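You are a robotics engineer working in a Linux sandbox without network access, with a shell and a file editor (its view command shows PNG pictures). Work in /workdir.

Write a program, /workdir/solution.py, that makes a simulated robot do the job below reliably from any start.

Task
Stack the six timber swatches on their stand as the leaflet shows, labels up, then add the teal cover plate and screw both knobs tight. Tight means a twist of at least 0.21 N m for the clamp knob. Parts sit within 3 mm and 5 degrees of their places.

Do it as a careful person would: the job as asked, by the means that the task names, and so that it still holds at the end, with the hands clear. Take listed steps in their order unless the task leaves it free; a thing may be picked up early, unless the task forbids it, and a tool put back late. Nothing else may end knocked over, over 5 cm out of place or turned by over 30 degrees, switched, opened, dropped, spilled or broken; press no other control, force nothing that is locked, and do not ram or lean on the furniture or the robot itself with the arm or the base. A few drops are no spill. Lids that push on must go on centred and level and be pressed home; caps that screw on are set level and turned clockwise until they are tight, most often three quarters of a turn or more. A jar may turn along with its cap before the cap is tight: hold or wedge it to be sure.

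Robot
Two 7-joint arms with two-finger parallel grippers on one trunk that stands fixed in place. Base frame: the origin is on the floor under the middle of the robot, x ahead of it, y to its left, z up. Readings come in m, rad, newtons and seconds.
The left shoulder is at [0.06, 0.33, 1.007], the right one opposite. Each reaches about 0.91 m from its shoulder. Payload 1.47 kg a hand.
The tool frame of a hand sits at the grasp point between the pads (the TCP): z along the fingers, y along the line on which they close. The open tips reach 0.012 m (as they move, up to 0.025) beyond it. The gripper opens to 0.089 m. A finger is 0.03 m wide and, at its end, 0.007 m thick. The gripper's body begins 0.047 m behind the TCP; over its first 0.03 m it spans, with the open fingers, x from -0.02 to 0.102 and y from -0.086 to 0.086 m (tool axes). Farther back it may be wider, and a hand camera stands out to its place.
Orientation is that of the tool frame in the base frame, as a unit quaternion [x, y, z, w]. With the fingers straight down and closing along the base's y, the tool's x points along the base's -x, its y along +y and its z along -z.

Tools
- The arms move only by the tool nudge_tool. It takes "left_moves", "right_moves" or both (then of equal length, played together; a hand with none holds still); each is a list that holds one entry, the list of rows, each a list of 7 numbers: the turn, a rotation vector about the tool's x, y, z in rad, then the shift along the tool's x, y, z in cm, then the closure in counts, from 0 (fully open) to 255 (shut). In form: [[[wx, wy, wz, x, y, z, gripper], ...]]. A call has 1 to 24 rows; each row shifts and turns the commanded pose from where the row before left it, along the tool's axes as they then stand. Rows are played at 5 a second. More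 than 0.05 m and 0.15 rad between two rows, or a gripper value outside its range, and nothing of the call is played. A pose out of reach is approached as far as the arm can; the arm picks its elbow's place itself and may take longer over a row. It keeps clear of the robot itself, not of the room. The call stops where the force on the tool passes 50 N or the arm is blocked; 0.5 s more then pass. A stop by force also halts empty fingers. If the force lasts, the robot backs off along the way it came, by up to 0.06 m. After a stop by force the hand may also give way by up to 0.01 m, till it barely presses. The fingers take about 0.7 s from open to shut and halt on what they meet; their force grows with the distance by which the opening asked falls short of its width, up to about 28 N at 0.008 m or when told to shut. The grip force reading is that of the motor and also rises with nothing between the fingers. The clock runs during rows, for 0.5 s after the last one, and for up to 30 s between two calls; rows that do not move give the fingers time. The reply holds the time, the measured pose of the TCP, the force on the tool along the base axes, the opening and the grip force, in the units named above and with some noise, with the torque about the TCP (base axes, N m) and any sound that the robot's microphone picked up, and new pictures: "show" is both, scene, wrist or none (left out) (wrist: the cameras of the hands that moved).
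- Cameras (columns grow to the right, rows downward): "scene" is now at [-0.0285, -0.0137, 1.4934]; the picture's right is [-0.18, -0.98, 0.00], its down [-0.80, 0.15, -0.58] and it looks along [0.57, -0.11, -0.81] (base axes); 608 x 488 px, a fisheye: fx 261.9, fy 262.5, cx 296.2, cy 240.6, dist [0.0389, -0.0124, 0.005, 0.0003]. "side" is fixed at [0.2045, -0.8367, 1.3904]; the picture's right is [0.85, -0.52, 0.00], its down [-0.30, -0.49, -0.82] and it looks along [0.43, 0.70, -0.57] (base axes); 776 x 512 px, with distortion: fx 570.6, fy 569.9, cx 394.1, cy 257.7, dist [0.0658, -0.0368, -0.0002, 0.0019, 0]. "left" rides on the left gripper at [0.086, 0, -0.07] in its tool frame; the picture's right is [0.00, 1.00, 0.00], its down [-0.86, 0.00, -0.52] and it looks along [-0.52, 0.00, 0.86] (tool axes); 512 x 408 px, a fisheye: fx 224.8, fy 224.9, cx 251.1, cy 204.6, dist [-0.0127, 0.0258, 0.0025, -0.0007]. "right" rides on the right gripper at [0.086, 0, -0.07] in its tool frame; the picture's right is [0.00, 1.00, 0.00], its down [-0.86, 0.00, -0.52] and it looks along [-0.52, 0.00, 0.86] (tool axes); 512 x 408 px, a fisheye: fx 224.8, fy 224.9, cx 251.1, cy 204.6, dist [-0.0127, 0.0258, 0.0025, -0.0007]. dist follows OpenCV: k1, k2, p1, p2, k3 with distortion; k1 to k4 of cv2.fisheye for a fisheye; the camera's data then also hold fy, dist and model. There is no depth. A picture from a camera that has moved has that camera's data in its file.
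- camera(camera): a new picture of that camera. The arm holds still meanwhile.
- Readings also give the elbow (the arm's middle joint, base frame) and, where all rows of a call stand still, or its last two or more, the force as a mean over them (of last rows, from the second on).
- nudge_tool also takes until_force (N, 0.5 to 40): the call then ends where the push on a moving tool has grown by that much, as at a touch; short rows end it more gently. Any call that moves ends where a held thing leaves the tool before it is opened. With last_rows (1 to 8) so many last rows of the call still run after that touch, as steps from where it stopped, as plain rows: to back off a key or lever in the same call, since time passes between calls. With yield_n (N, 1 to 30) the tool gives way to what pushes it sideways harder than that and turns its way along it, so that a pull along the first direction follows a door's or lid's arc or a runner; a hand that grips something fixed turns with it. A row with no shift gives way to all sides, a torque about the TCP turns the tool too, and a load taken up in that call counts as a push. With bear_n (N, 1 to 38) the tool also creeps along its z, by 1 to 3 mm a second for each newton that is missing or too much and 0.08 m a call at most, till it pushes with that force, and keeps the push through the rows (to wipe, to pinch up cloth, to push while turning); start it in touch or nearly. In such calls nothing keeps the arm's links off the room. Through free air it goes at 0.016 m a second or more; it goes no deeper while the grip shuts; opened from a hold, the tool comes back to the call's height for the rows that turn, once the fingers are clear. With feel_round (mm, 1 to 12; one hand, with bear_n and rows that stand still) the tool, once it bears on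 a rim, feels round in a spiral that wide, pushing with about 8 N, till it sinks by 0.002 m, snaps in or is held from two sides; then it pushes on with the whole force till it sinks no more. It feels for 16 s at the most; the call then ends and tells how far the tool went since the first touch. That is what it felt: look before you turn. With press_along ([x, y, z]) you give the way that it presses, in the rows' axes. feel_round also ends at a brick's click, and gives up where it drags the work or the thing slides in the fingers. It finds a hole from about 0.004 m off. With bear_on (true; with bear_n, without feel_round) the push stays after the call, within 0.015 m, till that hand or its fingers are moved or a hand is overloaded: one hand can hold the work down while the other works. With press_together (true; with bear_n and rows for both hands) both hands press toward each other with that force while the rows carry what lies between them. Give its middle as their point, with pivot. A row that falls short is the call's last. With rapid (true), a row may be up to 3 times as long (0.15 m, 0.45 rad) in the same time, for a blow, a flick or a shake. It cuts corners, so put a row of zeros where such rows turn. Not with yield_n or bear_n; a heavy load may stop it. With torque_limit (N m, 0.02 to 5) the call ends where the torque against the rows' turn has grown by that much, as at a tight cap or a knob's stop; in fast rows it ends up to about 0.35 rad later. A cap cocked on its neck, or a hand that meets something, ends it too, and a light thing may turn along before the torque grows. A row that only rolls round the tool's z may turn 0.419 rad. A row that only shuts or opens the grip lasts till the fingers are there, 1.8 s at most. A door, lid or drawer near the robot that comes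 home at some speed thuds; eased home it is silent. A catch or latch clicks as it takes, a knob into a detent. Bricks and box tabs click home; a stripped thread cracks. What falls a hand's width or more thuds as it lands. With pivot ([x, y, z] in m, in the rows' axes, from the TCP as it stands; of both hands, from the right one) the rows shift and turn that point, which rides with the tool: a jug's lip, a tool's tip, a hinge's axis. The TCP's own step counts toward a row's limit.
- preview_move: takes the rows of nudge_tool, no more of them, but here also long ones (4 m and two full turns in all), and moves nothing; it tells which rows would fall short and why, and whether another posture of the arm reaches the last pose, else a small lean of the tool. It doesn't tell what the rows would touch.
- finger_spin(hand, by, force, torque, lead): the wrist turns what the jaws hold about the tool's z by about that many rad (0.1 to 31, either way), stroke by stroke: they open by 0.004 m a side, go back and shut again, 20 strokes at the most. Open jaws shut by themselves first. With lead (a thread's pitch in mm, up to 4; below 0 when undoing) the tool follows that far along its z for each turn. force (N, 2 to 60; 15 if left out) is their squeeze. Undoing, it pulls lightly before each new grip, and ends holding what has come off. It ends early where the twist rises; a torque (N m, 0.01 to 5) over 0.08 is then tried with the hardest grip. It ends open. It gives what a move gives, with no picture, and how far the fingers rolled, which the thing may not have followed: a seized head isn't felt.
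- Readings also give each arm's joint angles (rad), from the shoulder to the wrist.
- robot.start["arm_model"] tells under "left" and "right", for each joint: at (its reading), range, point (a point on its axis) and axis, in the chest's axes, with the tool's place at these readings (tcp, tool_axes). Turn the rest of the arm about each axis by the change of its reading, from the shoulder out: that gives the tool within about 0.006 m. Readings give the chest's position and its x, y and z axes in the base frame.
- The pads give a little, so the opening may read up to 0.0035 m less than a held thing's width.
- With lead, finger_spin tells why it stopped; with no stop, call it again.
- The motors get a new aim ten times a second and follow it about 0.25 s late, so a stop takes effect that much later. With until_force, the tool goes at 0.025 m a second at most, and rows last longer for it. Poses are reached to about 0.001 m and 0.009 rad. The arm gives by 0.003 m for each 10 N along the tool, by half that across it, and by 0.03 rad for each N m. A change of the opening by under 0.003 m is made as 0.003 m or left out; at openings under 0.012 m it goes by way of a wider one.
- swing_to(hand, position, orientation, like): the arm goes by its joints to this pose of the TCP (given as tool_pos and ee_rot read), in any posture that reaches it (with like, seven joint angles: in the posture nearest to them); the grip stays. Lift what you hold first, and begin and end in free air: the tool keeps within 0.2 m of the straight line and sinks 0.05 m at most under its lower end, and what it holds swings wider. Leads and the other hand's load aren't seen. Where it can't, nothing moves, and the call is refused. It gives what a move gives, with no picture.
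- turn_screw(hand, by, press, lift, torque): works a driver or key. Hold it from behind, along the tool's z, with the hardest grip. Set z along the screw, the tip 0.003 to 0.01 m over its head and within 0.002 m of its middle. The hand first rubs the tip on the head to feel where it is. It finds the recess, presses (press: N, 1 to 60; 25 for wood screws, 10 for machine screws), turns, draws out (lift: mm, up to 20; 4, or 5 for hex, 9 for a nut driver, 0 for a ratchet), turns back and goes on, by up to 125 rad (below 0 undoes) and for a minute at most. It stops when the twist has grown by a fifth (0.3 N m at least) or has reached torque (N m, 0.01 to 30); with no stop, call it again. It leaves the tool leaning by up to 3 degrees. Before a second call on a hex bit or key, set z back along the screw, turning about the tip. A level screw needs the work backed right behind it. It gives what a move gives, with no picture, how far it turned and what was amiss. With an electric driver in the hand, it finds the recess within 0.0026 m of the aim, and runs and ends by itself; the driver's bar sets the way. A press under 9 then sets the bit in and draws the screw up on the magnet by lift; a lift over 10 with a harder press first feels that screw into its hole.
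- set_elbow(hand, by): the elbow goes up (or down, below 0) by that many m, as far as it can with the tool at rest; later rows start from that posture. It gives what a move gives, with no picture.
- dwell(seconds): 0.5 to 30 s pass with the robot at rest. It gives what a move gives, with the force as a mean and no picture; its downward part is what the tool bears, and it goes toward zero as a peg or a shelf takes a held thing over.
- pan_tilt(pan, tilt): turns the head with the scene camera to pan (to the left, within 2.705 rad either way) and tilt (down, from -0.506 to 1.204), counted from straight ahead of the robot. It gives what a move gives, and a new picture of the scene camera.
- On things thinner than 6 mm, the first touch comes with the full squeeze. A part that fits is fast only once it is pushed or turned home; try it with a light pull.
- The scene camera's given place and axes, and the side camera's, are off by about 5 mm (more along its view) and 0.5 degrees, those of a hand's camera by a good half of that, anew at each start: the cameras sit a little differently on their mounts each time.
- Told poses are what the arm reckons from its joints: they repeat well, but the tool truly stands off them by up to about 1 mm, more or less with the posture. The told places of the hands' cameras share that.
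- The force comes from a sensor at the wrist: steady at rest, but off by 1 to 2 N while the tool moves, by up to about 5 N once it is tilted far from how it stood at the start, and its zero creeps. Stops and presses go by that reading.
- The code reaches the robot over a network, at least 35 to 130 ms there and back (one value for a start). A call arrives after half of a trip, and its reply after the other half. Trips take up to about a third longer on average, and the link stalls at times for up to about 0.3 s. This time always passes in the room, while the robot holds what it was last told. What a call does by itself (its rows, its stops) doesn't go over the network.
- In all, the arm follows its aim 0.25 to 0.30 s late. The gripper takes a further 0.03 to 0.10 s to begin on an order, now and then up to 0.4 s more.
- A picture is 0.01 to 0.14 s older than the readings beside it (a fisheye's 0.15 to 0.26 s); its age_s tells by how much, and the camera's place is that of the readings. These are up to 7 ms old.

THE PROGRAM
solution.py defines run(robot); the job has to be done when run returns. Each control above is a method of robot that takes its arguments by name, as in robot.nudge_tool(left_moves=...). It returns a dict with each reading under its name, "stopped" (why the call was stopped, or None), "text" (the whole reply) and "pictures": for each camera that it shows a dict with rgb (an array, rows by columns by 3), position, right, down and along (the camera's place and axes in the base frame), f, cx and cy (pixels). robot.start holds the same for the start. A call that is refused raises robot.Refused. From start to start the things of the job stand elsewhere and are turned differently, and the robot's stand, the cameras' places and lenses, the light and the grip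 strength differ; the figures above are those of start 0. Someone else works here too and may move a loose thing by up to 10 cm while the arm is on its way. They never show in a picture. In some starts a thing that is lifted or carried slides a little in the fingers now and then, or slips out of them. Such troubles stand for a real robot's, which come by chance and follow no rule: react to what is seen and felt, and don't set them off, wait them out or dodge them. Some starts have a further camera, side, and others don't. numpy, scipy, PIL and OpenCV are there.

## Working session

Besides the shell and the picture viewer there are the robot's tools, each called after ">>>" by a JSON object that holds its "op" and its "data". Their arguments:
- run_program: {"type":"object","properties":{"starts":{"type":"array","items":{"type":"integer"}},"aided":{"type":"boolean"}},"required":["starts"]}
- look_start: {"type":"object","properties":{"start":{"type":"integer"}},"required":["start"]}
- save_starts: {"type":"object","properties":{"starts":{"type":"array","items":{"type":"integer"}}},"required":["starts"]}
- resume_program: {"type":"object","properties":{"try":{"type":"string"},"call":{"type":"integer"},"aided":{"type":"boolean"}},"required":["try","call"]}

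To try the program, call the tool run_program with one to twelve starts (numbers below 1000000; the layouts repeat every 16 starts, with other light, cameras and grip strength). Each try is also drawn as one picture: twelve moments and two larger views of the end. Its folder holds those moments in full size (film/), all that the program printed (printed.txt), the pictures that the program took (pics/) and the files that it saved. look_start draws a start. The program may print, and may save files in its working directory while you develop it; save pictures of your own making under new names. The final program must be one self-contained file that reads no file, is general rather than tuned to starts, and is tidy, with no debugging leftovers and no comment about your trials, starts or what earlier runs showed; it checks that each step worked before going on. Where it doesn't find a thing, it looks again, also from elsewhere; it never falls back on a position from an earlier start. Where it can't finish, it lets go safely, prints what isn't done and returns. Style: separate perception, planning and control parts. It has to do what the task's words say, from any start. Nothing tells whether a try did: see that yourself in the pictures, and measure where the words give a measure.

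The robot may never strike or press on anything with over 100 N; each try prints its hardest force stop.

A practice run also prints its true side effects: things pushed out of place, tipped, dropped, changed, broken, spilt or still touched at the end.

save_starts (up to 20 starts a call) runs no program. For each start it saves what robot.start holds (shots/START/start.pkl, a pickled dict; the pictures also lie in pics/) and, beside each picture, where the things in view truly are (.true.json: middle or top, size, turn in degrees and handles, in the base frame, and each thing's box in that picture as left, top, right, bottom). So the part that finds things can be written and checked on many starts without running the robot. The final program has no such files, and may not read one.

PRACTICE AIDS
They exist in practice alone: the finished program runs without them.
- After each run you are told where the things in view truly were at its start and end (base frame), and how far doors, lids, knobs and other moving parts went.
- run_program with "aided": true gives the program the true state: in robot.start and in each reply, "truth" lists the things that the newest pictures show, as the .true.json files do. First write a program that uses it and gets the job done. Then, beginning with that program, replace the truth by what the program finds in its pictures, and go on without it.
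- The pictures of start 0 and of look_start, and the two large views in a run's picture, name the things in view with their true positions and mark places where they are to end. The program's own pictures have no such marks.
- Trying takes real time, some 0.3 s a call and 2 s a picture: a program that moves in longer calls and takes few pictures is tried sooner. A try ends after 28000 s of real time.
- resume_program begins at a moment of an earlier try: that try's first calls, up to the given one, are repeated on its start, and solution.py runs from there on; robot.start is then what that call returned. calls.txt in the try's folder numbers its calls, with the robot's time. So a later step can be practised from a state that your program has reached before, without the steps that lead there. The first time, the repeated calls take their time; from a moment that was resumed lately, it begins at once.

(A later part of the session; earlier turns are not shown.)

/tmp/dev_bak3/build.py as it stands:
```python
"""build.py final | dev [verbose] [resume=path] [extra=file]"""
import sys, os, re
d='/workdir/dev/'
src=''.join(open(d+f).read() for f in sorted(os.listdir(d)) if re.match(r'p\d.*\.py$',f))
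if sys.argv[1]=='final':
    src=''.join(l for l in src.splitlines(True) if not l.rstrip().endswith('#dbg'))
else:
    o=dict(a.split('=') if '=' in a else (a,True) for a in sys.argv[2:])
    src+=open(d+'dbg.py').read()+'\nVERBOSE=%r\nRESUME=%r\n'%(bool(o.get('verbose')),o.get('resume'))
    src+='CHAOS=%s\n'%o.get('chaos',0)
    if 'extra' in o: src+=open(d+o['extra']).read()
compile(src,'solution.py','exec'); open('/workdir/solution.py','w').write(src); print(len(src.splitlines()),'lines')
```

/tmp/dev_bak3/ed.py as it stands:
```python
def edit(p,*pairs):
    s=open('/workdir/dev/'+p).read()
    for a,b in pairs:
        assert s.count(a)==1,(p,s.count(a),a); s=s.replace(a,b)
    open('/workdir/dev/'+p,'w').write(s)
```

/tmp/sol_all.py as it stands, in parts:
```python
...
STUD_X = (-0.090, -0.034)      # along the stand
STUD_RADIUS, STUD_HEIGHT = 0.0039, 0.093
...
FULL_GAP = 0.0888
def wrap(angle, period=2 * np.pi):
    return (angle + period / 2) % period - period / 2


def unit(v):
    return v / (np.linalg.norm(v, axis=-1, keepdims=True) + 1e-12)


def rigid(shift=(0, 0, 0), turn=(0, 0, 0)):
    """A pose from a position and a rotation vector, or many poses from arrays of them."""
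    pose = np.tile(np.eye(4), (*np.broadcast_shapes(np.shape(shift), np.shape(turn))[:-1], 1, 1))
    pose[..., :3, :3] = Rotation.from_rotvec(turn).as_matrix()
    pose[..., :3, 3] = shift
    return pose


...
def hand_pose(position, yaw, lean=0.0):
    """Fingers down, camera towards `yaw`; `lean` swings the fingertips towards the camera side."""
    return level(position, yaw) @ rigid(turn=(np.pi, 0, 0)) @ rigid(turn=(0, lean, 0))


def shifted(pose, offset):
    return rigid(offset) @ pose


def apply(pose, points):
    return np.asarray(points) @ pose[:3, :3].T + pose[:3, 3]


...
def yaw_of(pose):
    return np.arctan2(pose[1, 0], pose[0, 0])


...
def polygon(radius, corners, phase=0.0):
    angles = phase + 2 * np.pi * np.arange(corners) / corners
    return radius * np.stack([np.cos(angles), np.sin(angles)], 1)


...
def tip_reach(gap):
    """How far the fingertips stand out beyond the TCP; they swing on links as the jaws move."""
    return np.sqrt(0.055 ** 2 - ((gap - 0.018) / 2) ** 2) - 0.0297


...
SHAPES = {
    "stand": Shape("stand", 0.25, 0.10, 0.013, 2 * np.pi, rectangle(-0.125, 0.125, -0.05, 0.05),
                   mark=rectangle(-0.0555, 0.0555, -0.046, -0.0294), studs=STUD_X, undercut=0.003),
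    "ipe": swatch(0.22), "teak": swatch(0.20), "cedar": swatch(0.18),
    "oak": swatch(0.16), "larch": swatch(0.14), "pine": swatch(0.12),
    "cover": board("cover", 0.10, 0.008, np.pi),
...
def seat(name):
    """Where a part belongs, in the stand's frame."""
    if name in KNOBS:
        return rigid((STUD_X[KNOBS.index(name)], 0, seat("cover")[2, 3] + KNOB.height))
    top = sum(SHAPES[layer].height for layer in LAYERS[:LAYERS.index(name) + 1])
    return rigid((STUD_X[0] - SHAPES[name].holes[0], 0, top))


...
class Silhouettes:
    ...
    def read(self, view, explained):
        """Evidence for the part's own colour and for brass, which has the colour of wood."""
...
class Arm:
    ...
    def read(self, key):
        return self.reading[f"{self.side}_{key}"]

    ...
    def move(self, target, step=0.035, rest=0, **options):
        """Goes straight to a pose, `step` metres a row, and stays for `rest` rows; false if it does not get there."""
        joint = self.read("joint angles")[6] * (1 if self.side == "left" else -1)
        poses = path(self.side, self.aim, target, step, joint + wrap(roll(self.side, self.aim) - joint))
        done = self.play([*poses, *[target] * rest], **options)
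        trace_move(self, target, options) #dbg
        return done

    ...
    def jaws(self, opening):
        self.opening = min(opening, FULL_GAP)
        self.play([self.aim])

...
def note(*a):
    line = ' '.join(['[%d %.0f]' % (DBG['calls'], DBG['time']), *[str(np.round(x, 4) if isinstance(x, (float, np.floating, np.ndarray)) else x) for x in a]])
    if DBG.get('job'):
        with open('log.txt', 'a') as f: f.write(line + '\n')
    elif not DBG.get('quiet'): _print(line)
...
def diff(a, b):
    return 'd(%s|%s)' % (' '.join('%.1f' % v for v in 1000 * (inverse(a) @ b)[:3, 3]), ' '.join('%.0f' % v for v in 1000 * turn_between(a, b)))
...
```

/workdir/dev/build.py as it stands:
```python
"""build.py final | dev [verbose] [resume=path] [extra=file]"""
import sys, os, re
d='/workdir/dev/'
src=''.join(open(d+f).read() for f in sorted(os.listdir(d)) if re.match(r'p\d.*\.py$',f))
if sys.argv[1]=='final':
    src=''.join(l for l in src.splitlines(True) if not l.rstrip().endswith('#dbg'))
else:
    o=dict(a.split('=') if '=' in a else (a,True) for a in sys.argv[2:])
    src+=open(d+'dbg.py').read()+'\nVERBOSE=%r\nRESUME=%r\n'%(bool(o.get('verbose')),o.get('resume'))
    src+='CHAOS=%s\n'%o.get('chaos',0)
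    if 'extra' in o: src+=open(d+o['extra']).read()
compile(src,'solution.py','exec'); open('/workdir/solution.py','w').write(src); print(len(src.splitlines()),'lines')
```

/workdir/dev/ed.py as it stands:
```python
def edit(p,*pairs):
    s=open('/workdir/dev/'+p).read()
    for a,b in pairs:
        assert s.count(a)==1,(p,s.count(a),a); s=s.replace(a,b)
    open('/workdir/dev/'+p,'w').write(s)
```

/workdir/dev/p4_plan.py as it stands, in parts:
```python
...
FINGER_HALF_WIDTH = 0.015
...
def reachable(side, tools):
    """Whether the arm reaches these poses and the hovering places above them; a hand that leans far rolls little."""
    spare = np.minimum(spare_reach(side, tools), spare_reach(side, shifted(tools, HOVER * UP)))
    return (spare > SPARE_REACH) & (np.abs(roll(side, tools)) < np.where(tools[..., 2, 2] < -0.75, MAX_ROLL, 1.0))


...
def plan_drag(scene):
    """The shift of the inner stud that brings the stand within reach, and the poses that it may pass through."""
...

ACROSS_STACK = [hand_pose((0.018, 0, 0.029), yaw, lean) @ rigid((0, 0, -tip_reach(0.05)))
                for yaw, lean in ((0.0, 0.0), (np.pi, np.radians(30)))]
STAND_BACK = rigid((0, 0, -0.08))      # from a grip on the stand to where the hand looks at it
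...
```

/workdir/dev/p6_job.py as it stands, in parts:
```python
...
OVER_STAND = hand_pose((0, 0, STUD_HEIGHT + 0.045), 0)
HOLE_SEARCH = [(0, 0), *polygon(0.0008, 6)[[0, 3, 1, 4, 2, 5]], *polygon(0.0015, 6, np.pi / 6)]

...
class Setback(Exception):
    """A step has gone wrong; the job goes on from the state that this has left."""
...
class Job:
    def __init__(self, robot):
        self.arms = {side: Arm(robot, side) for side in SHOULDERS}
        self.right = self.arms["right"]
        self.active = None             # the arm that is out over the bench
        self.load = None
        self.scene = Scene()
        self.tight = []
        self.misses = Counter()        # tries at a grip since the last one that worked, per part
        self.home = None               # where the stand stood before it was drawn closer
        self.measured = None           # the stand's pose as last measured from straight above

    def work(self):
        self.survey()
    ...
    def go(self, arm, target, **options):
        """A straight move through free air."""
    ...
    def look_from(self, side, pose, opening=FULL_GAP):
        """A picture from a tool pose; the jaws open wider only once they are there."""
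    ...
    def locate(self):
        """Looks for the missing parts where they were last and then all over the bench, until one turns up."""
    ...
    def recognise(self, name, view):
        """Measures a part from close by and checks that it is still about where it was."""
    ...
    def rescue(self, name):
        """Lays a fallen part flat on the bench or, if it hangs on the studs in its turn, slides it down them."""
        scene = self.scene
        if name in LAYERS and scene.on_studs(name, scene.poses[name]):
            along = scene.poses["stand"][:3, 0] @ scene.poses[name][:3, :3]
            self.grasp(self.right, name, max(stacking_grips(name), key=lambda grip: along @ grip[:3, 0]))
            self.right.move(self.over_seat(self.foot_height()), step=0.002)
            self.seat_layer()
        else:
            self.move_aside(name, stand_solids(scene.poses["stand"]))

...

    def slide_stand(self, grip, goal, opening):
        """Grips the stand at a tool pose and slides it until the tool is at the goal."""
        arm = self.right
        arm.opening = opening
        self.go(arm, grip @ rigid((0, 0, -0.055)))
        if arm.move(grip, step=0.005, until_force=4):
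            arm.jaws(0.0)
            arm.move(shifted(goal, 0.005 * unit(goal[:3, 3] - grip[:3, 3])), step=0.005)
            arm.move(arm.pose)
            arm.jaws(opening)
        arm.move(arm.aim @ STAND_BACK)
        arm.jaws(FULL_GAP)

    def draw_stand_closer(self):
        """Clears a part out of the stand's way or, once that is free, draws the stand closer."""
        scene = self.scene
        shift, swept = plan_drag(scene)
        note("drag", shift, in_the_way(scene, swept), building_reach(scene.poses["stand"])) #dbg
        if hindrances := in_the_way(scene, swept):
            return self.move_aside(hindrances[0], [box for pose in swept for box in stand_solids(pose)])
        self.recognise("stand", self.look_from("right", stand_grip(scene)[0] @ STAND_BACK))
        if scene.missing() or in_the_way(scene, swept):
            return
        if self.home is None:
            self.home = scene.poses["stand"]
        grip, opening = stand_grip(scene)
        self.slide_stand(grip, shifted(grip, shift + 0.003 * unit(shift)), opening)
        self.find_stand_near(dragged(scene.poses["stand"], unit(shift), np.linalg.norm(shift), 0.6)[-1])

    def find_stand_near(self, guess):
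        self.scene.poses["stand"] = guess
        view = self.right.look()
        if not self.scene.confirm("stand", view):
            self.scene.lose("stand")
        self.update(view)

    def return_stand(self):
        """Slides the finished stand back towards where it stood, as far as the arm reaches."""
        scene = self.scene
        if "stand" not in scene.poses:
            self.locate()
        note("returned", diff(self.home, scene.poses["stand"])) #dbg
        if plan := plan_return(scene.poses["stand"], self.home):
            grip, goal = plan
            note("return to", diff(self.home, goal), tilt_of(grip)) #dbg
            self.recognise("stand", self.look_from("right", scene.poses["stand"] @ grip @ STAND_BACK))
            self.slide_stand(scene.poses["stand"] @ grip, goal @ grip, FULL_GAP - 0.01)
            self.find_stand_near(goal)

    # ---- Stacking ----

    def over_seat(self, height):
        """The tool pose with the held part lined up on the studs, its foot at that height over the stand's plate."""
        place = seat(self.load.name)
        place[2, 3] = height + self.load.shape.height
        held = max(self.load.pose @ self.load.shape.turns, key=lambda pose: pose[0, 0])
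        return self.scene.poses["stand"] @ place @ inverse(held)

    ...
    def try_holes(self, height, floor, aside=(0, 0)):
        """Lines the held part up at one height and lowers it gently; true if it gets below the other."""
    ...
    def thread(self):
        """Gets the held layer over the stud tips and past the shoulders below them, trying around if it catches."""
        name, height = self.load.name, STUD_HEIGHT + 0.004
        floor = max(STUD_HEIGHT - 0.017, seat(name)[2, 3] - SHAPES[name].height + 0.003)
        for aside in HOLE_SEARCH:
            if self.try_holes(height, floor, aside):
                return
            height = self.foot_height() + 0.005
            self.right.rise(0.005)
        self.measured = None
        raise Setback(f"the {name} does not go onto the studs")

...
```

```bash
cd /workdir/runs; awk '{n=substr($1,2)+0} n>=257 && n<=300' 022_start207/log.txt | cut -c1-200; tail -60 022_start207/log.txt | cut -c1-200
```

```text
[257 430] held oak d(-0.1 -0.0 -0.6|-0 -3 0) 0.93 0.96 hole:32/0.94 holeE:10/1.00 mark:11/1.00 side:35/0.89
[257 430] seat? cedar d(0.3 0.6 -0.7|-1 0 -0) hole:32/0.84 holeE:5/0.90 mark:11/1.00 side:64/0.98
[258 431]     r [ 0.689  -0.0883  0.8807] d(0.2 0.2 0.8|-6 5 -4) F [-0.5, -0.2, -1.6] [0.02, -0.07, 0.01] g 0.05  q [0.5, 0.8, -0.3, 1.1, 0.2, 1.3, 1.6] 
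[259 432] held oak d(0.3 0.0 0.4|-0 -1 -0) 0.98 0.96 hole:32/0.94 holeE:10/1.00 mark:11/1.00 side:35/1.00
[260 434]     r [ 0.6889 -0.088   0.8723] d(0.0 -0.1 0.4|-4 4 -4) F [-0.3, -0.3, -1.1] [0.05, -0.04, 0.0] g 0.05  q [0.5, 0.8, -0.3, 1.1, 0.2, 1.2, 1.6] 
[261 437]     r [ 0.6889 -0.088   0.8453] d(0.0 -0.4 -10.4|-4 4 -4) F [-0.6, -0.2, -0.3] [0.1, -0.09, 0.01] g 0.05 {'until_force': 2.5} q [0.5, 0.9, -0.3, 1.1, 0.2, 1.2, 1.6] stopped in row 11 (right 
[261 437] BLOCKED oak 80.2911 (0, 0)
[262 438]     r [ 0.6893 -0.088   0.8607] d(0.0 0.4 0.4|0 0 0) F [-0.1, 0.1, -1.5] [0.01, -0.03, -0.01] g 0.05  q [0.5, 0.9, -0.3, 1.1, 0.2, 1.2, 1.6] 
[263 439] held oak d(0.0 0.0 0.0|-0 2 -0) 0.92 0.94 hole:32/1.00 holeE:10/0.70 mark:11/1.00 side:35/0.87
[264 440]     r [ 0.6897 -0.088   0.8605] d(0.1 0.9 0.1|-1 -6 5) F [-0.6, 0.0, -1.3] [0.01, -0.08, -0.01] g 0.05  q [0.5, 0.9, -0.3, 1.1, 0.3, 1.2, 1.6] 
[265 442]     r [ 0.6897 -0.088   0.8605] d(0.1 -0.1 0.5|-1 -6 5) F [-0.8, 0.8, -1.4] [0.04, -0.06, 0.0] g 0.05  q [0.5, 0.9, -0.3, 1.1, 0.3, 1.2, 1.6] 
[266 443]     r [ 0.6897 -0.088   0.8452] d(0.1 -0.6 -9.9|-2 -8 5) F [-0.8, 0.1, -0.2] [0.06, -0.07, 0.02] g 0.05 {'until_force': 2.5} q [0.5, 0.9, -0.3, 1.1, 0.3, 1.2, 1.6] stopped in row 5 (right ha
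[266 443] BLOCKED oak 80.0937 [0.0008 0.    ]
[267 444]     r [ 0.6903 -0.088   0.8601] d(-0.1 0.4 0.1|1 2 -0) F [-0.8, 0.1, -1.4] [0.01, -0.11, 0.0] g 0.05  q [0.5, 0.9, -0.3, 1.1, 0.3, 1.2, 1.6] 
[268 445] held oak d(-0.0 -0.0 -0.2|-0 2 -0) 0.97 0.96 hole:32/0.94 holeE:10/1.00 mark:11/1.00 side:35/0.97
[269 447]     r [ 0.6881 -0.0879  0.8605] d(-0.5 -0.6 -0.7|7 1 5) F [1.9, 0.8, -1.0] [0.03, -0.07, 0.01] g 0.05  q [0.6, 0.8, -0.3, 1.1, 0.2, 1.2, 1.7] 
[270 448]     r [ 0.6881 -0.0879  0.8605] d(-0.2 -0.5 -0.3|8 2 5) F [4.0, 1.6, -0.7] [0.04, -0.11, -0.01] g 0.05  q [0.6, 0.8, -0.3, 1.1, 0.2, 1.2, 1.7] 
[271 450]     r [ 0.6881 -0.0879  0.8605] d(-0.1 -0.5 -0.3|11 3 5) F [6.5, 2.4, -1.4] [0.05, -0.17, 0.0] g 0.05  q [0.6, 0.8, -0.3, 1.2, 0.2, 1.2, 1.7] 
[272 451]     r [ 0.6881 -0.0879  0.8605] d(-0.0 -0.7 -0.3|-2 6 -2) F [6.5, 2.6, -1.3] [0.03, -0.19, -0.12] g 0.05  q [0.6, 0.9, -0.3, 1.1, 0.2, 1.2, 1.6] 
[273 453]     r [ 0.6881 -0.088   0.8454] d(0.3 -0.4 -12.0|2 5 -1) F [5.6, 2.7, -3.9] [0.01, -0.13, -0.02] g 0.05 {'until_force': 2.5} q [0.6, 0.8, -0.3, 1.1, 0.2, 1.2, 1.6] stopped in row 4 (right ha
[273 453] BLOCKED oak 81.8318 [-0.0008  0.    ]
[274 454]     r [ 0.6886 -0.0882  0.8624] d(0.0 0.4 -0.6|-3 -3 -0) F [6.8, 2.6, -4.2] [0.08, -0.24, -0.02] g 0.05  q [0.6, 0.8, -0.3, 1.1, 0.2, 1.2, 1.6] 
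[275 455] held oak d(0.1 0.0 0.1|-0 1 -0) 0.95 0.98 hole:32/0.97 holeE:10/1.00 mark:11/1.00 side:35/0.91
[276 456]     r [ 0.6893 -0.0871  0.8621] d(1.0 0.8 -0.8|-0 1 2) F [7.2, 1.9, -3.5] [0.05, -0.23, -0.02] g 0.05  q [0.6, 0.8, -0.3, 1.1, 0.2, 1.2, 1.6] 
[277 458]     r [ 0.6893 -0.0871  0.8621] d(0.8 0.9 -0.8|-2 2 2) F [5.7, 0.5, -2.6] [0.03, -0.22, -0.02] g 0.05  q [0.6, 0.8, -0.3, 1.1, 0.2, 1.2, 1.7] 
[278 459]     r [ 0.6893 -0.0871  0.8621] d(-0.9 0.7 -0.3|-4 -1 -1) F [1.7, -0.7, -1.7] [-0.01, -0.08, 0.0] g 0.05  q [0.5, 0.9, -0.3, 1.1, 0.2, 1.2, 1.7] 
[279 460]     r [ 0.6893 -0.0871  0.8621] d(-0.9 0.7 -0.1|-6 0 -2) F [0.1, -0.8, -1.1] [0.03, -0.03, 0.0] g 0.05  q [0.5, 0.9, -0.3, 1.1, 0.2, 1.2, 1.7] 
[280 462]     r [ 0.6893 -0.0871  0.8453] d(-0.5 0.4 -10.1|-6 0 -1) F [0.3, 0.0, -1.7] [0.02, -0.08, 0.01] g 0.05 {'until_force': 2.5} q [0.5, 0.9, -0.3, 1.1, 0.2, 1.2, 1.6] stopped in row 6 (right ha
[280 462] BLOCKED oak 80.1167 [0.0004 0.0007]
[281 463]     r [ 0.6888 -0.0867  0.8604] d(0.1 0.1 -0.2|0 0 0) F [-0.4, 0.3, -1.5] [-0.06, -0.05, 0.0] g 0.05  q [0.5, 0.9, -0.3, 1.1, 0.2, 1.2, 1.6] 
[282 464] held oak d(-0.1 -0.0 -0.3|-0 0 0) 0.93 0.94 hole:32/1.00 holeE:10/0.70 mark:11/1.00 side:35/0.90
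[283 466]     r [ 0.6885 -0.0886  0.8607] d(-0.6 -0.3 -0.3|-3 -2 -1) F [1.4, 1.7, -1.8] [-0.01, -0.14, 0.0] g 0.05  q [0.5, 0.9, -0.3, 1.1, 0.2, 1.2, 1.6] 
[284 467]     r [ 0.6885 -0.0886  0.8607] d(-0.6 -0.4 -0.3|-3 -2 -2) F [1.1, 2.1, -1.5] [0.03, -0.08, -0.01] g 0.05  q [0.5, 0.9, -0.3, 1.1, 0.2, 1.2, 1.6] 
[285 469]     r [ 0.6885 -0.0886  0.8607] d(-0.5 -0.3 -0.1|0 -5 -2) F [0.9, 3.2, -0.6] [0.03, -0.09, -0.04] g 0.05  q [0.5, 0.8, -0.3, 1.1, 0.2, 1.2, 1.6] 
[286 470]     r [ 0.6885 -0.0886  0.8607] d(-0.5 -0.3 -0.1|0 -5 -2) F [1.0, 3.2, -0.6] [0.01, -0.08, -0.02] g 0.05  q [0.5, 0.8, -0.3, 1.1, 0.2, 1.2, 1.6] 
[287 471]     r [ 0.6885 -0.0886  0.8455] d(-0.2 -0.1 -13.3|-1 -4 -2) F [1.7, 2.6, -2.8] [0.04, -0.15, 0.01] g 0.05 {'until_force': 2.5} q [0.5, 0.9, -0.3, 1.1, 0.2, 1.2, 1.6] stopped in row 3 (right 
[287 471] BLOCKED oak 83.3709 [-0.0004 -0.0007]
[288 472]     r [ 0.6886 -0.0883  0.8638] d(-0.1 -0.0 -0.2|0 0 0) F [3.3, 3.8, -3.5] [0.07, -0.09, -0.03] g 0.05  q [0.5, 0.8, -0.3, 1.1, 0.2, 1.2, 1.6] 
[289 473] held oak d(0.2 -0.0 0.2|0 -1 0) 0.98 1.00 hole:32/1.00 holeE:10/1.00 mark:11/1.00 side:35/0.94
[290 475]     r [ 0.6885 -0.087   0.8637] d(1.2 0.1 -0.4|-1 -2 -2) F [1.9, 2.2, -2.7] [0.08, -0.08, -0.02] g 0.05  q [0.5, 0.8, -0.3, 1.1, 0.2, 1.2, 1.6] 
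[291 476]     r [ 0.6885 -0.087   0.8637] d(1.2 0.1 -0.4|-3 -1 -1) F [3.4, 1.5, -3.0] [0.05, -0.09, -0.02] g 0.05  q [0.5, 0.8, -0.3, 1.1, 0.2, 1.2, 1.6] 
[292 478]     r [ 0.6885 -0.087   0.8637] d(0.6 -0.0 -0.2|-2 0 -1) F [2.0, -0.6, -1.5] [0.02, -0.12, -0.02] g 0.05  q [0.5, 0.8, -0.3, 1.1, 0.2, 1.2, 1.6] 
[293 479]     r [ 0.6885 -0.087   0.8637] d(0.5 -0.0 -0.2|-2 0 -1) F [2.3, -0.6, -1.5] [0.02, -0.09, -0.02] g 0.05  q [0.5, 0.8, -0.3, 1.1, 0.2, 1.2, 1.6] 
[294 480]     r [ 0.6885 -0.087   0.8453] d(0.2 -0.1 -16.9|-3 -1 -2) F [1.3, 0.6, -2.2] [-0.04, -0.12, -0.01] g 0.05 {'until_force': 2.5} q [0.5, 0.9, -0.3, 1.1, 0.2, 1.2, 1.6] stopped in row 3 (right
[294 480] BLOCKED oak 86.8948 [-0.0004  0.0007]
[295 481]     r [ 0.6886 -0.0871  0.8672] d(-0.4 0.7 -1.4|0 0 0) F [0.4, -0.1, -1.2] [0.01, -0.06, 0.0] g 0.05  q [0.5, 0.8, -0.3, 1.1, 0.2, 1.2, 1.6] 
[296 482] held oak d(-0.2 -0.0 -0.1|0 -0 0) 0.94 0.96 hole:32/0.94 holeE:10/1.00 mark:11/1.00 side:35/0.91
[297 484]     r [ 0.6893 -0.0885  0.8674] d(-0.5 0.7 -1.2|-3 -1 -2) F [-0.2, -0.1, -1.4] [0.01, -0.03, 0.0] g 0.05  q [0.5, 0.8, -0.3, 1.1, 0.2, 1.2, 1.6] 
[298 485]     r [ 0.6893 -0.0885  0.8674] d(-0.5 -0.3 -0.1|-3 -1 -2) F [-0.2, 0.7, -1.5] [0.04, -0.03, 0.0] g 0.05  q [0.5, 0.9, -0.3, 1.1, 0.2, 1.2, 1.6] 
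[299 487]     r [ 0.6893 -0.0885  0.8674] d(-0.4 -0.1 -0.0|-4 -3 -2) F [0.1, 2.5, -1.3] [0.06, -0.03, 0.0] g 0.05  q [0.5, 0.8, -0.3, 1.1, 0.2, 1.2, 1.6] 
[300 488]     r [ 0.6893 -0.0885  0.8674] d(-0.4 -0.1 -0.0|-4 -3 -2) F [0.0, 2.6, -1.2] [0.05, -0.02, 0.0] g 0.05  q [0.5, 0.8, -0.3, 1.1, 0.2, 1.2, 1.6] 
[639 1244]     r [ 0.6876 -0.0853  0.8642] d(0.2 -0.9 0.7|6 4 0) F [-1.0, 0.4, -0.8] [-0.07, -0.13, 0.01] g 0.0448  q [0.3, 0.8, 0.1, 1.1, -0.1, 1.2, 0.2] 
[640 1246]     r [ 0.6876 -0.0853  0.8642] d(-0.1 0.2 -0.2|6 4 0) F [-1.1, 0.4, -1.0] [-0.07, -0.15, 0.01] g 0.0448  q [0.3, 0.8, 0.1, 1.1, -0.1, 1.2, 0.2] 
[641 1275] spin None 6.283 [ 0.689  -0.0857  0.8635] 3.1344
[642 1276]     r [ 0.6876 -0.0853  0.863 ] d(-0.2 0.1 -0.5|2 4 0) F [-0.8, 0.3, -1.0] [-0.07, -0.11, 0.02] g 0.0448  q [0.3, 0.8, 0.1, 1.1, -0.1, 1.2, 0.3] 
[643 1305] spin None 6.283 [ 0.6881 -0.0859  0.8626] 3.1308
[644 1306]     r [ 0.6876 -0.0853  0.8617] d(0.4 0.1 -0.1|2 4 -0) F [-1.1, 0.7, -1.1] [-0.12, -0.15, 0.01] g 0.0443  q [0.3, 0.8, 0.1, 1.1, -0.1, 1.2, 0.3] 
[645 1308]     r [ 0.6876 -0.0853  0.8617] d(0.5 0.0 -0.1|2 4 -0) F [-1.1, 0.5, -0.8] [-0.09, -0.15, 0.01] g 0.0443  q [0.3, 0.8, 0.1, 1.1, -0.1, 1.2, 0.3] 
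[646 1309]     r [ 0.6876 -0.0853  0.8617] d(-0.3 0.1 0.1|2 4 -0) F [-0.8, 0.6, -1.2] [-0.1, -0.11, 0.01] g 0.0443  q [0.3, 0.8, 0.1, 1.1, -0.1, 1.2, 0.3] 
[647 1339] spin None 6.283 [ 0.6886 -0.0854  0.8608] 3.1359
[648 1340]     r [ 0.6876 -0.0853  0.8606] d(-0.1 0.2 -0.3|4 -2 -0) F [-0.8, 0.6, -1.1] [-0.1, -0.11, 0.02] g 0.0443  q [0.3, 0.8, 0.1, 1.1, -0.1, 1.2, 0.3] 
[649 1356] spin the twist at the wrist rose to the torque asked for 0.454 [ 0.688  -0.0862  0.8613] 3.1359
[650 1357]     r [ 0.688  -0.0862  0.8844] d(-0.6 -0.0 -0.4|0 0 0) F [-0.9, 0.5, -0.9] [-0.08, -0.13, 0.02] g 0.0416  q [0.3, 0.8, 0.2, 1.1, -0.1, 1.2, -0.2] 
[651 1360]     r [ 0.6883 -0.0862  0.8844] d(-0.2 0.5 0.5|0 0 -0) F [-1.1, 0.6, -1.1] [-0.1, -0.16, 0.03] g 0.0416  q [0.5, 0.8, -0.2, 1.1, 0.1, 1.2, 1.7] 
[652 1362] knob second knob d(-0.2 -0.4 0.9|0 -0 -25) hole:16/0.88 side:33/0.69
[653 1367]     r [ 0.6878 -0.0861  0.8844] d(-0.5 0.5 0.6|3 -3 2) F [-1.1, 0.5, -1.2] [-0.1, -0.14, 0.02] g 0.0416  q [0.2, 0.8, 0.3, 1.1, -0.3, 1.3, -1.2] 
[654 1369]     r [ 0.6878 -0.0861  0.8615] d(0.2 0.5 0.3|2 -1 7) F [-1.0, 0.6, -0.9] [-0.09, -0.15, 0.03] g 0.0416 {'until_force': 4} q [0.2, 0.9, 0.3, 1.1, -0.3, 1.2, -1.2] 
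[655 1370]     r [ 0.6878 -0.0861  0.8615] d(0.4 0.6 -0.0|2 -1 7) F [-0.8, 0.7, -1.0] [-0.11, -0.12, 0.03] g 0.0416  q [0.2, 0.9, 0.3, 1.1, -0.3, 1.2, -1.2] 
[656 1372]     r [ 0.6878 -0.0861  0.8615] d(-0.5 -0.0 0.1|2 -1 7) F [-0.7, 0.6, -1.0] [-0.11, -0.09, 0.02] g 0.0416  q [0.2, 0.9, 0.3, 1.1, -0.3, 1.2, -1.2] 
[657 1373]     r [ 0.6878 -0.0861  0.8615] d(1.0 -0.7 0.2|2 -1 7) F [-1.1, 0.6, -1.4] [-0.1, -0.16, 0.03] g 0.0416  q [0.2, 0.9, 0.3, 1.1, -0.3, 1.2, -1.2] 
[658 1375]     r [ 0.6878 -0.0861  0.8615] d(-0.5 -0.0 -0.0|2 -1 7) F [-0.9, 0.4, -1.0] [-0.08, -0.14, 0.02] g 0.0416  q [0.2, 0.9, 0.3, 1.1, -0.3, 1.2, -1.2] 
[683 1406] twists 0.02 [0.18, 0.22, 0.14, 0.14, 0.17, 0.11, 0.06, 0.12, 0.18, 0.1, 0.24, 0.11, 0.16, 0.25, 0.29, 0.11, 0.19, 0.26, 0.43, 0.53] 0.03 0.0289 [-1.5, -0.4, -1.0]
[684 1407] >> The second knob took a twist of 0.35 N m.
[685 1409]     r [ 0.6879 -0.0865  0.8915] d(-0.0 -0.1 1.2|2 1 4) F [-1.3, 0.4, -1.0] [-0.07, -0.19, 0.02] g 0.0429  q [0.3, 0.8, 0.1, 1.1, -0.1, 1.3, -0.2] 
[685 1409] returned d(-1.6 -66.7 -0.4|0 -1 276)
[685 1409] return to d(0.0 0.0 0.0|0 -0 -0) 2.618
[686 1413]     r [ 0.7065 -0.188   0.8825] d(0.1 0.1 0.5|0 1 3) F [-1.3, 1.0, -1.1] [-0.05, -0.13, -0.04] g 0.0429  q [-0.3, 0.9, 0.6, 1.2, 0.1, 1.2, -1.7] 
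[687 1414]     r [ 0.7065 -0.188   0.8709] d(0.5 -0.1 -0.1|-1 2 2) F [-1.1, 0.7, -0.8] [-0.02, -0.11, -0.03] g 0.0429  q [-0.3, 0.9, 0.6, 1.2, 0.1, 1.2, -1.7] 
[689 1416] confirm stand d(-0.3 0.0 -0.3|0 0 4) holeE:2/1.00 labelE:20/1.00 mark:2/1.00 side:100/1.00 T(0.2 -0.4 0.4)
[690 1418]     r [ 0.7045 -0.1754  0.849 ] d(0.9 -0.1 0.1|-0 1 1) F [-1.2, 0.8, -0.9] [-0.03, -0.14, -0.04] g 0.0788  q [-0.3, 0.9, 0.6, 1.2, 0.1, 1.1, -1.7] 
[691 1421]     r [ 0.6995 -0.1483  0.8013] d(-0.0 0.3 0.6|1 -1 1) F [-1.1, 0.5, -0.9] [0.0, -0.12, -0.03] g 0.0788 {'until_force': 4} q [-0.2, 1.0, 0.6, 1.3, 0.1, 1.0, -1.7] 
[693 1425]     r [ 0.7625 -0.158   0.802 ] d(5.6 -50.7 3.8|111 3 -173) F [-2.3, 0.4, 0.7] [0.1, -0.06, 0.03] g 0.0505  q [-0.2, 1.0, 0.5, 1.2, 0.1, 1.0, -1.6] stopped in row 4 (right hand): the held t
[694 1426]     r [ 0.7127 -0.1463  0.8015] d(0.0 0.0 -0.0|0 -0 -1) F [-1.2, 1.7, -1.0] [-0.06, -0.45, -0.08] g 0.0505  q [-0.2, 1.0, 0.5, 1.2, 0.1, 1.0, -1.6] 
[696 1428]     r [ 0.7176 -0.1863  0.8706] d(0.4 0.1 0.1|0 -0 -1) F [-1.6, 0.8, -1.2] [-0.01, -0.19, -0.07] g 0.0788  q [-0.3, 0.9, 0.6, 1.2, 0.1, 1.2, -1.6] 
[698 1431] unconfirmed stand holeE:4/0.50 labelE:8/0.00 mark:28/0.38 side:52/0.41
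[698 1431] found stand [ 0.7089 -0.1176  0.7527] T(-0.1 -0.6 0.0)
[698 1431] returned d(-5.2 -52.4 -0.5|-0 -0 204)
[698 1431] return to d(0.0 0.0 0.0|0 -0 -0) 2.618
[699 1432]     r [ 0.7162 -0.1867  0.8708] d(-0.1 0.1 0.3|3 3 -1) F [-1.3, 0.7, -1.2] [0.0, -0.14, -0.06] g 0.0888  q [-0.3, 0.9, 0.6, 1.2, 0.1, 1.1, -1.6] 
[700 1433] confirm stand d(-0.4 0.0 -0.1|-0 0 -2) holeE:2/1.00 labelE:20/1.00 mark:2/1.00 side:100/1.00 T(-0.1 -0.2 -0.1)
[701 1435]     r [ 0.7147 -0.1739  0.8491] d(-0.5 -0.2 0.0|4 2 -3) F [-1.4, 0.5, -1.1] [0.02, -0.16, -0.06] g 0.0783  q [-0.3, 0.9, 0.6, 1.2, 0.1, 1.1, -1.6] 
[702 1439]     r [ 0.7119 -0.1466  0.8014] d(-1.3 0.4 0.1|4 2 -3) F [-1.4, 0.5, -0.9] [0.02, -0.16, -0.06] g 0.0788 {'until_force': 4} q [-0.2, 1.0, 0.5, 1.2, 0.1, 1.0, -1.6] 
[704 1443]     r [ 0.7625 -0.1584  0.802 ] d(4.9 -16.6 4.5|36 4 -41) F [-2.4, 0.3, -0.3] [-0.01, 0.04, -0.07] g 0.0505  q [-0.2, 1.1, 0.5, 1.1, 0.1, 1.0, -1.5] stopped in row 9 (right hand): the held 
[705 1444]     r [ 0.7466 -0.1503  0.8006] d(0.0 0.0 0.0|-1 -1 -0) F [-1.2, 1.7, -1.2] [-0.15, -0.4, -0.24] g 0.05  q [-0.2, 1.1, 0.5, 1.1, 0.1, 1.0, -1.5] 
[707 1447]     r [ 0.7455 -0.1906  0.8697] d(-0.1 -0.2 0.1|-1 -1 -0) F [-1.5, 0.9, -1.3] [-0.01, -0.18, -0.08] g 0.0783  q [-0.2, 1.0, 0.5, 1.1, 0.1, 1.1, -1.5] 
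[709 1449] unconfirmed stand holeE:4/0.00 labelE:20/0.70 mark:22/0.32 side:73/0.57
[709 1449] found stand [ 0.7472 -0.1195  0.7527] T(0.2 -0.5 0.3)
[709 1449] returned d(-7.1 -14.1 -0.4|0 -0 52)
[709 1449] return to d(0.0 0.0 0.0|0 -0 -0) 2.618
[710 1450]     r [ 0.7439 -0.1889  0.8708] d(-0.3 -0.5 0.2|-0 2 -1) F [-1.8, 0.6, -1.2] [0.03, -0.23, -0.11] g 0.0883  q [-0.2, 0.9, 0.5, 1.1, 0.1, 1.1, -1.5] 
[711 1452] confirm stand d(-0.4 -0.3 0.3|-0 -0 -2) holeE:2/1.00 labelE:20/1.00 mark:2/1.00 side:100/1.00 T(-0.1 -0.1 0.2)
[712 1453]     r [ 0.7442 -0.1759  0.8495] d(-0.5 -0.2 0.2|3 2 -2) F [-1.6, 0.8, -1.0] [-0.02, -0.2, -0.08] g 0.0783  q [-0.2, 1.0, 0.5, 1.1, 0.1, 1.0, -1.5] 
[713 1456]     r [ 0.7455 -0.1485  0.8019] d(-0.2 0.3 -0.2|3 2 -2) F [-1.4, 0.8, -0.9] [-0.03, -0.17, -0.07] g 0.0783 {'until_force': 4} q [-0.2, 1.0, 0.5, 1.1, 0.1, 1.0, -1.5] 
[715 1459]     r [ 0.7616 -0.1602  0.802 ] d(6.9 -5.6 4.1|11 3 -8) F [-12.3, 6.0, 2.7] [-0.01, -0.56, 0.02] g 0.05  q [-0.2, 1.1, 0.5, 1.1, 0.1, 1.0, -1.5] 
[715 1459] SHORT right joints allow a turn about the tool's z of: [4.712, -1.745] ['stopped', 'text', 'time', "right joints allow a turn about the tool's z of", 'chest position', 'chest axes', 'head p
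[716 1460]     r [ 0.7569 -0.1516  0.8019] d(-0.0 -0.1 -0.0|-1 1 -3) F [-0.4, 2.5, -1.1] [-0.28, -0.47, -0.37] g 0.05  q [-0.2, 1.1, 0.5, 1.1, 0.1, 1.0, -1.5] 
[718 1463]     r [ 0.7538 -0.1917  0.8711] d(0.2 0.1 1.6|1 0 -3) F [-1.6, 1.1, -1.3] [-0.02, -0.2, -0.09] g 0.0783  q [-0.2, 1.0, 0.5, 1.1, 0.1, 1.1, -1.5] 
[720 1466] confirm stand d(-5.4 -2.0 -0.1|-0 -0 12) holeE:2/1.00 labelE:20/1.00 mark:2/1.00 side:100/1.00 T(0.0 -0.4 0.0)
[721 1467]     r [ 0.7538 -0.1917  0.8825] d(0.3 -0.7 0.8|0 -0 -0) F [-1.8, 0.8, -1.2] [0.0, -0.23, -0.11] g 0.0883  q [-0.2, 0.9, 0.5, 1.1, 0.1, 1.1, -1.5] 
[722 1471]     r [ 0.42 -0.42  1.02] d(-0.4 -0.8 0.2|2 2 -2) F [-1.1, 0.5, -1.0] [-0.07, -0.17, 0.03] g 0.0883  q [-0.5, -0.4, 0.2, 2.2, 0.1, 1.3, -0.3] 
[722 1471] >> The stack is built and both knobs are tight.
```

```bash
cd /workdir/dev; mkdir -p old4; cp p*.py old4/; python - <<'E'
from ed import edit
s=open('p4_plan.py').read()
i=s.index('ACROSS_STACK = [')
s=s[:i]+'''STAND_BACK = rigid((0, 0, -0.08))      # from a hold on the stand to where the hand looks at it


def stand_grip(scene):
    """The tool pose and opening that take the stand by its inner stud or, once that is covered, across the stack."""
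    stand, lean = scene.poses["stand"], np.radians(30)
    if len(scene.stacked) > 4:
        return stand @ hand_pose((0.018, 0, 0.029), np.pi, lean) @ rigid((0, 0, -tip_reach(0.05))), FULL_GAP - 0.01
    stack = seat(scene.stacked[-1])[2, 3] if scene.stacked else 0.0
    place = apply(stand, (STUD_X[1], 0, max(STUD_HEIGHT - 0.022, stack + 0.034)))
    return hand_pose(place, wrap(yaw_of(stand) + np.pi / 2, np.pi), lean), 0.028


def plan_push(stand, home):
    """The tool pose, in the stand's frame, with both open fingertips on the stack's flank to push it home; or None."""
    across = (home - stand)[:3, 3] @ stand[:3, 1]
    side = np.sign(across)
    corner = hand_pose((-0.015, -side * SHAPES["cedar"].width / 2, 0.03), side * np.pi / 2, np.radians(40))
    push = corner @ rigid((-FINGER_HALF_WIDTH, 0, -tip_reach(FULL_GAP)))
    return push if abs(across) > 0.012 and reachable("right", np.array([stand, home]) @ push).all() else None


'''
open('p4_plan.py','w').write(s)
s=open('p6_job.py').read()
a=s.index('    def slide_stand('); b=s.index('    def draw_stand_closer(')
s=s[:a]+s[b:]
a=s.index('    def return_stand('); b=s.index('    # ---- Stacking ----')
s=s[:a]+'''    def return_stand(self):
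        """Pushes the finished stand back to where it stood."""
        arm, scene = self.right, self.scene
        if "stand" not in scene.poses:
            self.locate()
        note("returned", diff(self.home, scene.poses["stand"])) #dbg
        if (push := plan_push(scene.poses["stand"], self.home)) is not None:
            self.recognise("stand", self.look_from("right", scene.poses["stand"] @ push @ STAND_BACK))
            self.go(arm, scene.poses["stand"] @ push @ rigid((0, 0, -0.015)))
            arm.move(scene.poses["stand"] @ push, step=0.005)
            arm.move(self.home @ push, step=0.005, until_force=25)
            arm.move(arm.aim @ STAND_BACK)
            self.find_stand_near(self.home)

'''+s[b:]
open('p6_job.py','w').write(s)
edit('p6_job.py',
('''        scene = self.scene
        shift, swept = plan_drag(scene)''','''        arm, scene = self.right, self.scene
        shift, swept = plan_drag(scene)'''),
('''        grip, opening = stand_grip(scene)
        self.slide_stand(grip, shifted(grip, shift + 0.003 * unit(shift)), opening)
''','''        grip, opening = stand_grip(scene)
        arm.opening = opening
        self.go(arm, grip @ rigid((0, 0, -0.055)))
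        if arm.move(grip, step=0.005, until_force=4):
            arm.jaws(0.0)
            arm.move(shifted(grip, shift + 0.008 * unit(shift)), step=0.005)
            arm.move(arm.pose)
            arm.jaws(opening)
        arm.move(arm.aim @ STAND_BACK)
        arm.jaws(FULL_GAP)
'''),
('''HOLE_SEARCH = [(0, 0), *polygon(0.0008, 6)[[0, 3, 1, 4, 2, 5]], *polygon(0.0015, 6, np.pi / 6)]''',
 '''HOLE_SEARCH = np.vstack([(0, 0), polygon(0.0008, 6)[[0, 3, 1, 4, 2, 5]], polygon(0.0015, 6, np.pi / 6)])'''),
('''        self.measured = None           # the stand's pose as last measured from straight above
''','''        self.measured = None           # the stand's pose as last measured from straight above
        self.aside = np.zeros(2)       # how far off its measured place the last layer went onto the studs
'''),
('''        for aside in HOLE_SEARCH:
            if self.try_holes(height, floor, aside):
                return
''','''        for aside in self.aside + HOLE_SEARCH:
            if self.try_holes(height, floor, aside):
                self.aside = aside
                return
'''),
('''        self.measured = None
        raise Setback(f"the {name} does not go onto the studs")''','''        self.measured, self.aside = None, np.zeros(2)
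        raise Setback(f"the {name} does not go onto the studs")'''),
)
E
grep -n "twists" ../runs/02[12]_*/log.txt | sed 's/.*runs.//' | cut -c1-210; grep -h "held t" ../runs/022_start207/calls.txt | head -3; ls ../runs/022_start210/ ../runs/022_start207 ../runs/022_start204| grep cp_ | tail -70 | tr '\n' ' '
```

```text
021_start200/log.txt:666:[666 1301] twists -0.0125 [0.13, 0.21, 0.14, 0.1, 0.16, 0.17, 0.23, 0.22, 0.24, 0.25, 0.22, 0.25, 0.23, 0.24, 0.18, 0.29, 0.18, 0.19, 0.29, 0.27, 0.27, 0.35] 0.0293 0.0288 [-0.6, -0.3, 
021_start200/log.txt:736:[749 1615] twists -0.0075 [0.12, 0.06, 0.22, 0.24, 0.3, 0.15, 0.28, 0.33, 0.25, 0.41] 0.0297 0.0284 [2.7, 1.4, 0.2]
021_start201/log.txt:572:[574 1048] twists 0.005 [0.16, 0.22, 0.22, 0.16, 0.16, 0.16, 0.16, 0.14, 0.04, 0.04, 0.16, 0.22, 0.22, 0.22, 0.26, 0.28, 0.28, 0.26, 0.3] 0.03 0.0283 [5.7, 0.7, 0.6]
021_start201/log.txt:636:[655 1335] twists 0.0175 [0.09, 0.01, -0.08, 0.11, 0.26, 0.22, 0.14, 0.08, 0.05, 0.19, 0.34, 0.28, 0.28, 0.43] 0.03 0.0288 [0.8, 0.8, 0.5]
021_start202/log.txt:811:[786 1543] twists -0.0175 [0.13, 0.23, 0.24, 0.22, 0.24, 0.26, 0.24, 0.27, 0.29, 0.24, 0.27, 0.3, 0.29, 0.31] 0.0287 0.0284 [2.7, 3.3, 0.5]
021_start202/log.txt:873:[862 1833] twists 0.0 [0.16, 0.21, 0.2, 0.18, 0.11, 0.14, 0.2, 0.24, 0.39, 0.35] 0.0292 0.0284 [4.8, 1.5, 0.4]
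021_start203/log.txt:693:[676 1246] twists 0.01 [0.18, 0.19, 0.19, 0.25, 0.22, 0.21, 0.23, 0.24, 0.26, 0.24, 0.29, 0.29, 0.33] 0.0291 0.0291 [0.7, -0.2, -0.8]
021_start203/log.txt:754:[748 1529] twists 0.0175 [0.11, 0.04, 0.13, 0.31, 0.2, 0.38, 0.13, 0.45] 0.0285 0.0288 [-1.0, -0.6, 0.4]
021_start204/log.txt:608:[606 1215] twists 0.0 [0.19, 0.14, 0.18, 0.21, 0.19, 0.21, 0.2, 0.23, 0.24, 0.22, 0.28, 0.31, 0.38] 0.0291 0.0288 [1.7, 0.5, 0.1]
021_start204/log.txt:668:[675 1495] twists -0.0075 [0.18, 0.28, 0.37, 0.27, 0.31] 0.0291 0.0288 [2.6, -0.3, 0.9]
022_start204/log.txt:432:[439 922] twists -0.015 [0.06, 0.04, 0.16, 0.15, 0.18, 0.26, 0.22, 0.24, 0.26, 0.24, 0.3, 0.34] 0.0297 0.0288 [2.6, 0.0, 0.7]
022_start204/log.txt:494:[510 1211] twists -0.01 [0.13, 0.3, 0.18, 0.2, 0.36, 0.39] 0.0291 0.0288 [2.7, 1.7, 0.3]
022_start205/log.txt:405:[428 879] twists 0.0 [0.2, 0.18, 0.2, 0.2, 0.2, 0.19, 0.18, 0.17, 0.15, 0.12, 0.07, 0.02, 0.2, 0.22, 0.21, 0.27, 0.26, 0.24, 0.28, 0.24, 0.25, 0.23, 0.25, 0.23, 0.23, 0.25, 0.25, 0.27, 
022_start205/log.txt:460:[493 1156] twists 0.0 [0.2, 0.23, 0.24, 0.24, 0.21, 0.39, 0.29] 0.0292 0.0292 [5.1, 2.0, 0.3]
022_start206/log.txt:539:[545 1011] twists -0.005 [0.03, -0.0, 0.16, 0.18, 0.22, 0.2, 0.22, 0.18, 0.18, 0.24, 0.2, 0.26, 0.26, 0.26, 0.32, 0.34] 0.0301 0.0287 [-0.2, 0.4, 0.5]
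022_start206/log.txt:601:[619 1289] twists -0.0075 [0.16, 0.06, 0.05, 0.12, 0.26, 0.19, 0.24, 0.37, 0.35] 0.0301 0.0287 [-0.9, 0.5, 1.1]
022_start207/log.txt:602:[599 1102] twists 0.02 [0.15, 0.18, 0.21, 0.21, 0.21, 0.2, 0.22, 0.19, 0.18, 0.19, 0.14, 0.13, 0.07, 0.01, 0.2, 0.23, 0.22, 0.21, 0.24, 0.24, 0.22, 0.3, 0.22, 0.31, 0.31] 0.03 0.0289 [2
022_start207/log.txt:663:[683 1406] twists 0.02 [0.18, 0.22, 0.14, 0.14, 0.17, 0.11, 0.06, 0.12, 0.18, 0.1, 0.24, 0.11, 0.16, 0.25, 0.29, 0.11, 0.19, 0.26, 0.43, 0.53] 0.03 0.0289 [-1.5, -0.4, -1.0]
022_start210/log.txt:459:[466 898] twists 0.0 [0.19, 0.18, 0.19, 0.25, 0.21, 0.24, 0.21, 0.22, 0.26, 0.3, 0.22, 0.29, 0.24, 0.31, 0.27, 0.28, 0.28] 0.0291 0.0291 [3.8, -0.2, 0.5]
022_start210/log.txt:523:[546 1189] twists 0.0 [0.18, 0.08, 0.14, 0.27, 0.12, 0.27, 0.33, 0.19, 0.19, 0.28, 0.27, 0.3, 0.38] 0.0291 0.0296 [0.3, -0.6, 0.6]
022_start214/log.txt:419:[435 886] twists 0.01 [0.15, 0.15, 0.23, 0.17, 0.18, 0.19, 0.21, 0.24, 0.27, 0.23, 0.23, 0.19, 0.21, 0.13, 0.09, 0.05, 0.24, 0.26, 0.2, 0.26, 0.26, 0.31, 0.29] 0.0299 0.0287 [4.7, 0.1, 
022_start214/log.txt:481:[508 1186] twists 0.005 [0.06, 0.22, 0.3, 0.22, 0.24, 0.24, 0.26, 0.42] 0.0292 0.0296 [3.4, -0.8, -0.2]
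cp_0162.pkl cp_0181.pkl cp_0209.pkl cp_0230.pkl cp_0262.pkl cp_0281.pkl cp_0311.pkl cp_0341.pkl cp_0365.pkl cp_0387.pkl cp_0441.pkl cp_0463.pkl cp_0512.pkl cp_0524.pkl cp_0019.pkl cp_0037.pkl cp_0056.pkl cp_0069.pkl cp_0080.pkl cp_0082.pkl cp_0110.pkl cp_0129.pkl cp_0175.pkl cp_0194.pkl cp_0220.pkl cp_0240.pkl cp_0334.pkl cp_0344.pkl cp_0348.pkl cp_0375.pkl cp_0396.pkl cp_0445.pkl cp_0490.pkl cp_0516.pkl cp_0539.pkl cp_0601.pkl cp_0627.pkl cp_0685.pkl cp_0698.pkl cp_0709.pkl cp_0019.pkl cp_0037.pkl cp_0056.pkl cp_0069.pkl cp_0080.pkl cp_0082.pkl cp_0111.pkl cp_0125.pkl cp_0129.pkl cp_0157.pkl cp_0170.pkl cp_0174.pkl cp_0180.pkl cp_0184.pkl cp_0209.pkl cp_0229.pkl cp_0245.pkl cp_0250.pkl cp_0276.pkl cp_0291.pkl cp_0295.pkl cp_0313.pkl cp_0340.pkl cp_0365.pkl cp_0391.pkl cp_0411.pkl cp_0468.pkl cp_0490.pkl cp_0548.pkl cp_0560.pkl 
```

```bash
cd /workdir/dev; python build.py dev; grep -n "sliding_reach\|plan_return\|slide_stand\|ACROSS_STACK" p*.py
```

```text
2112 lines
```

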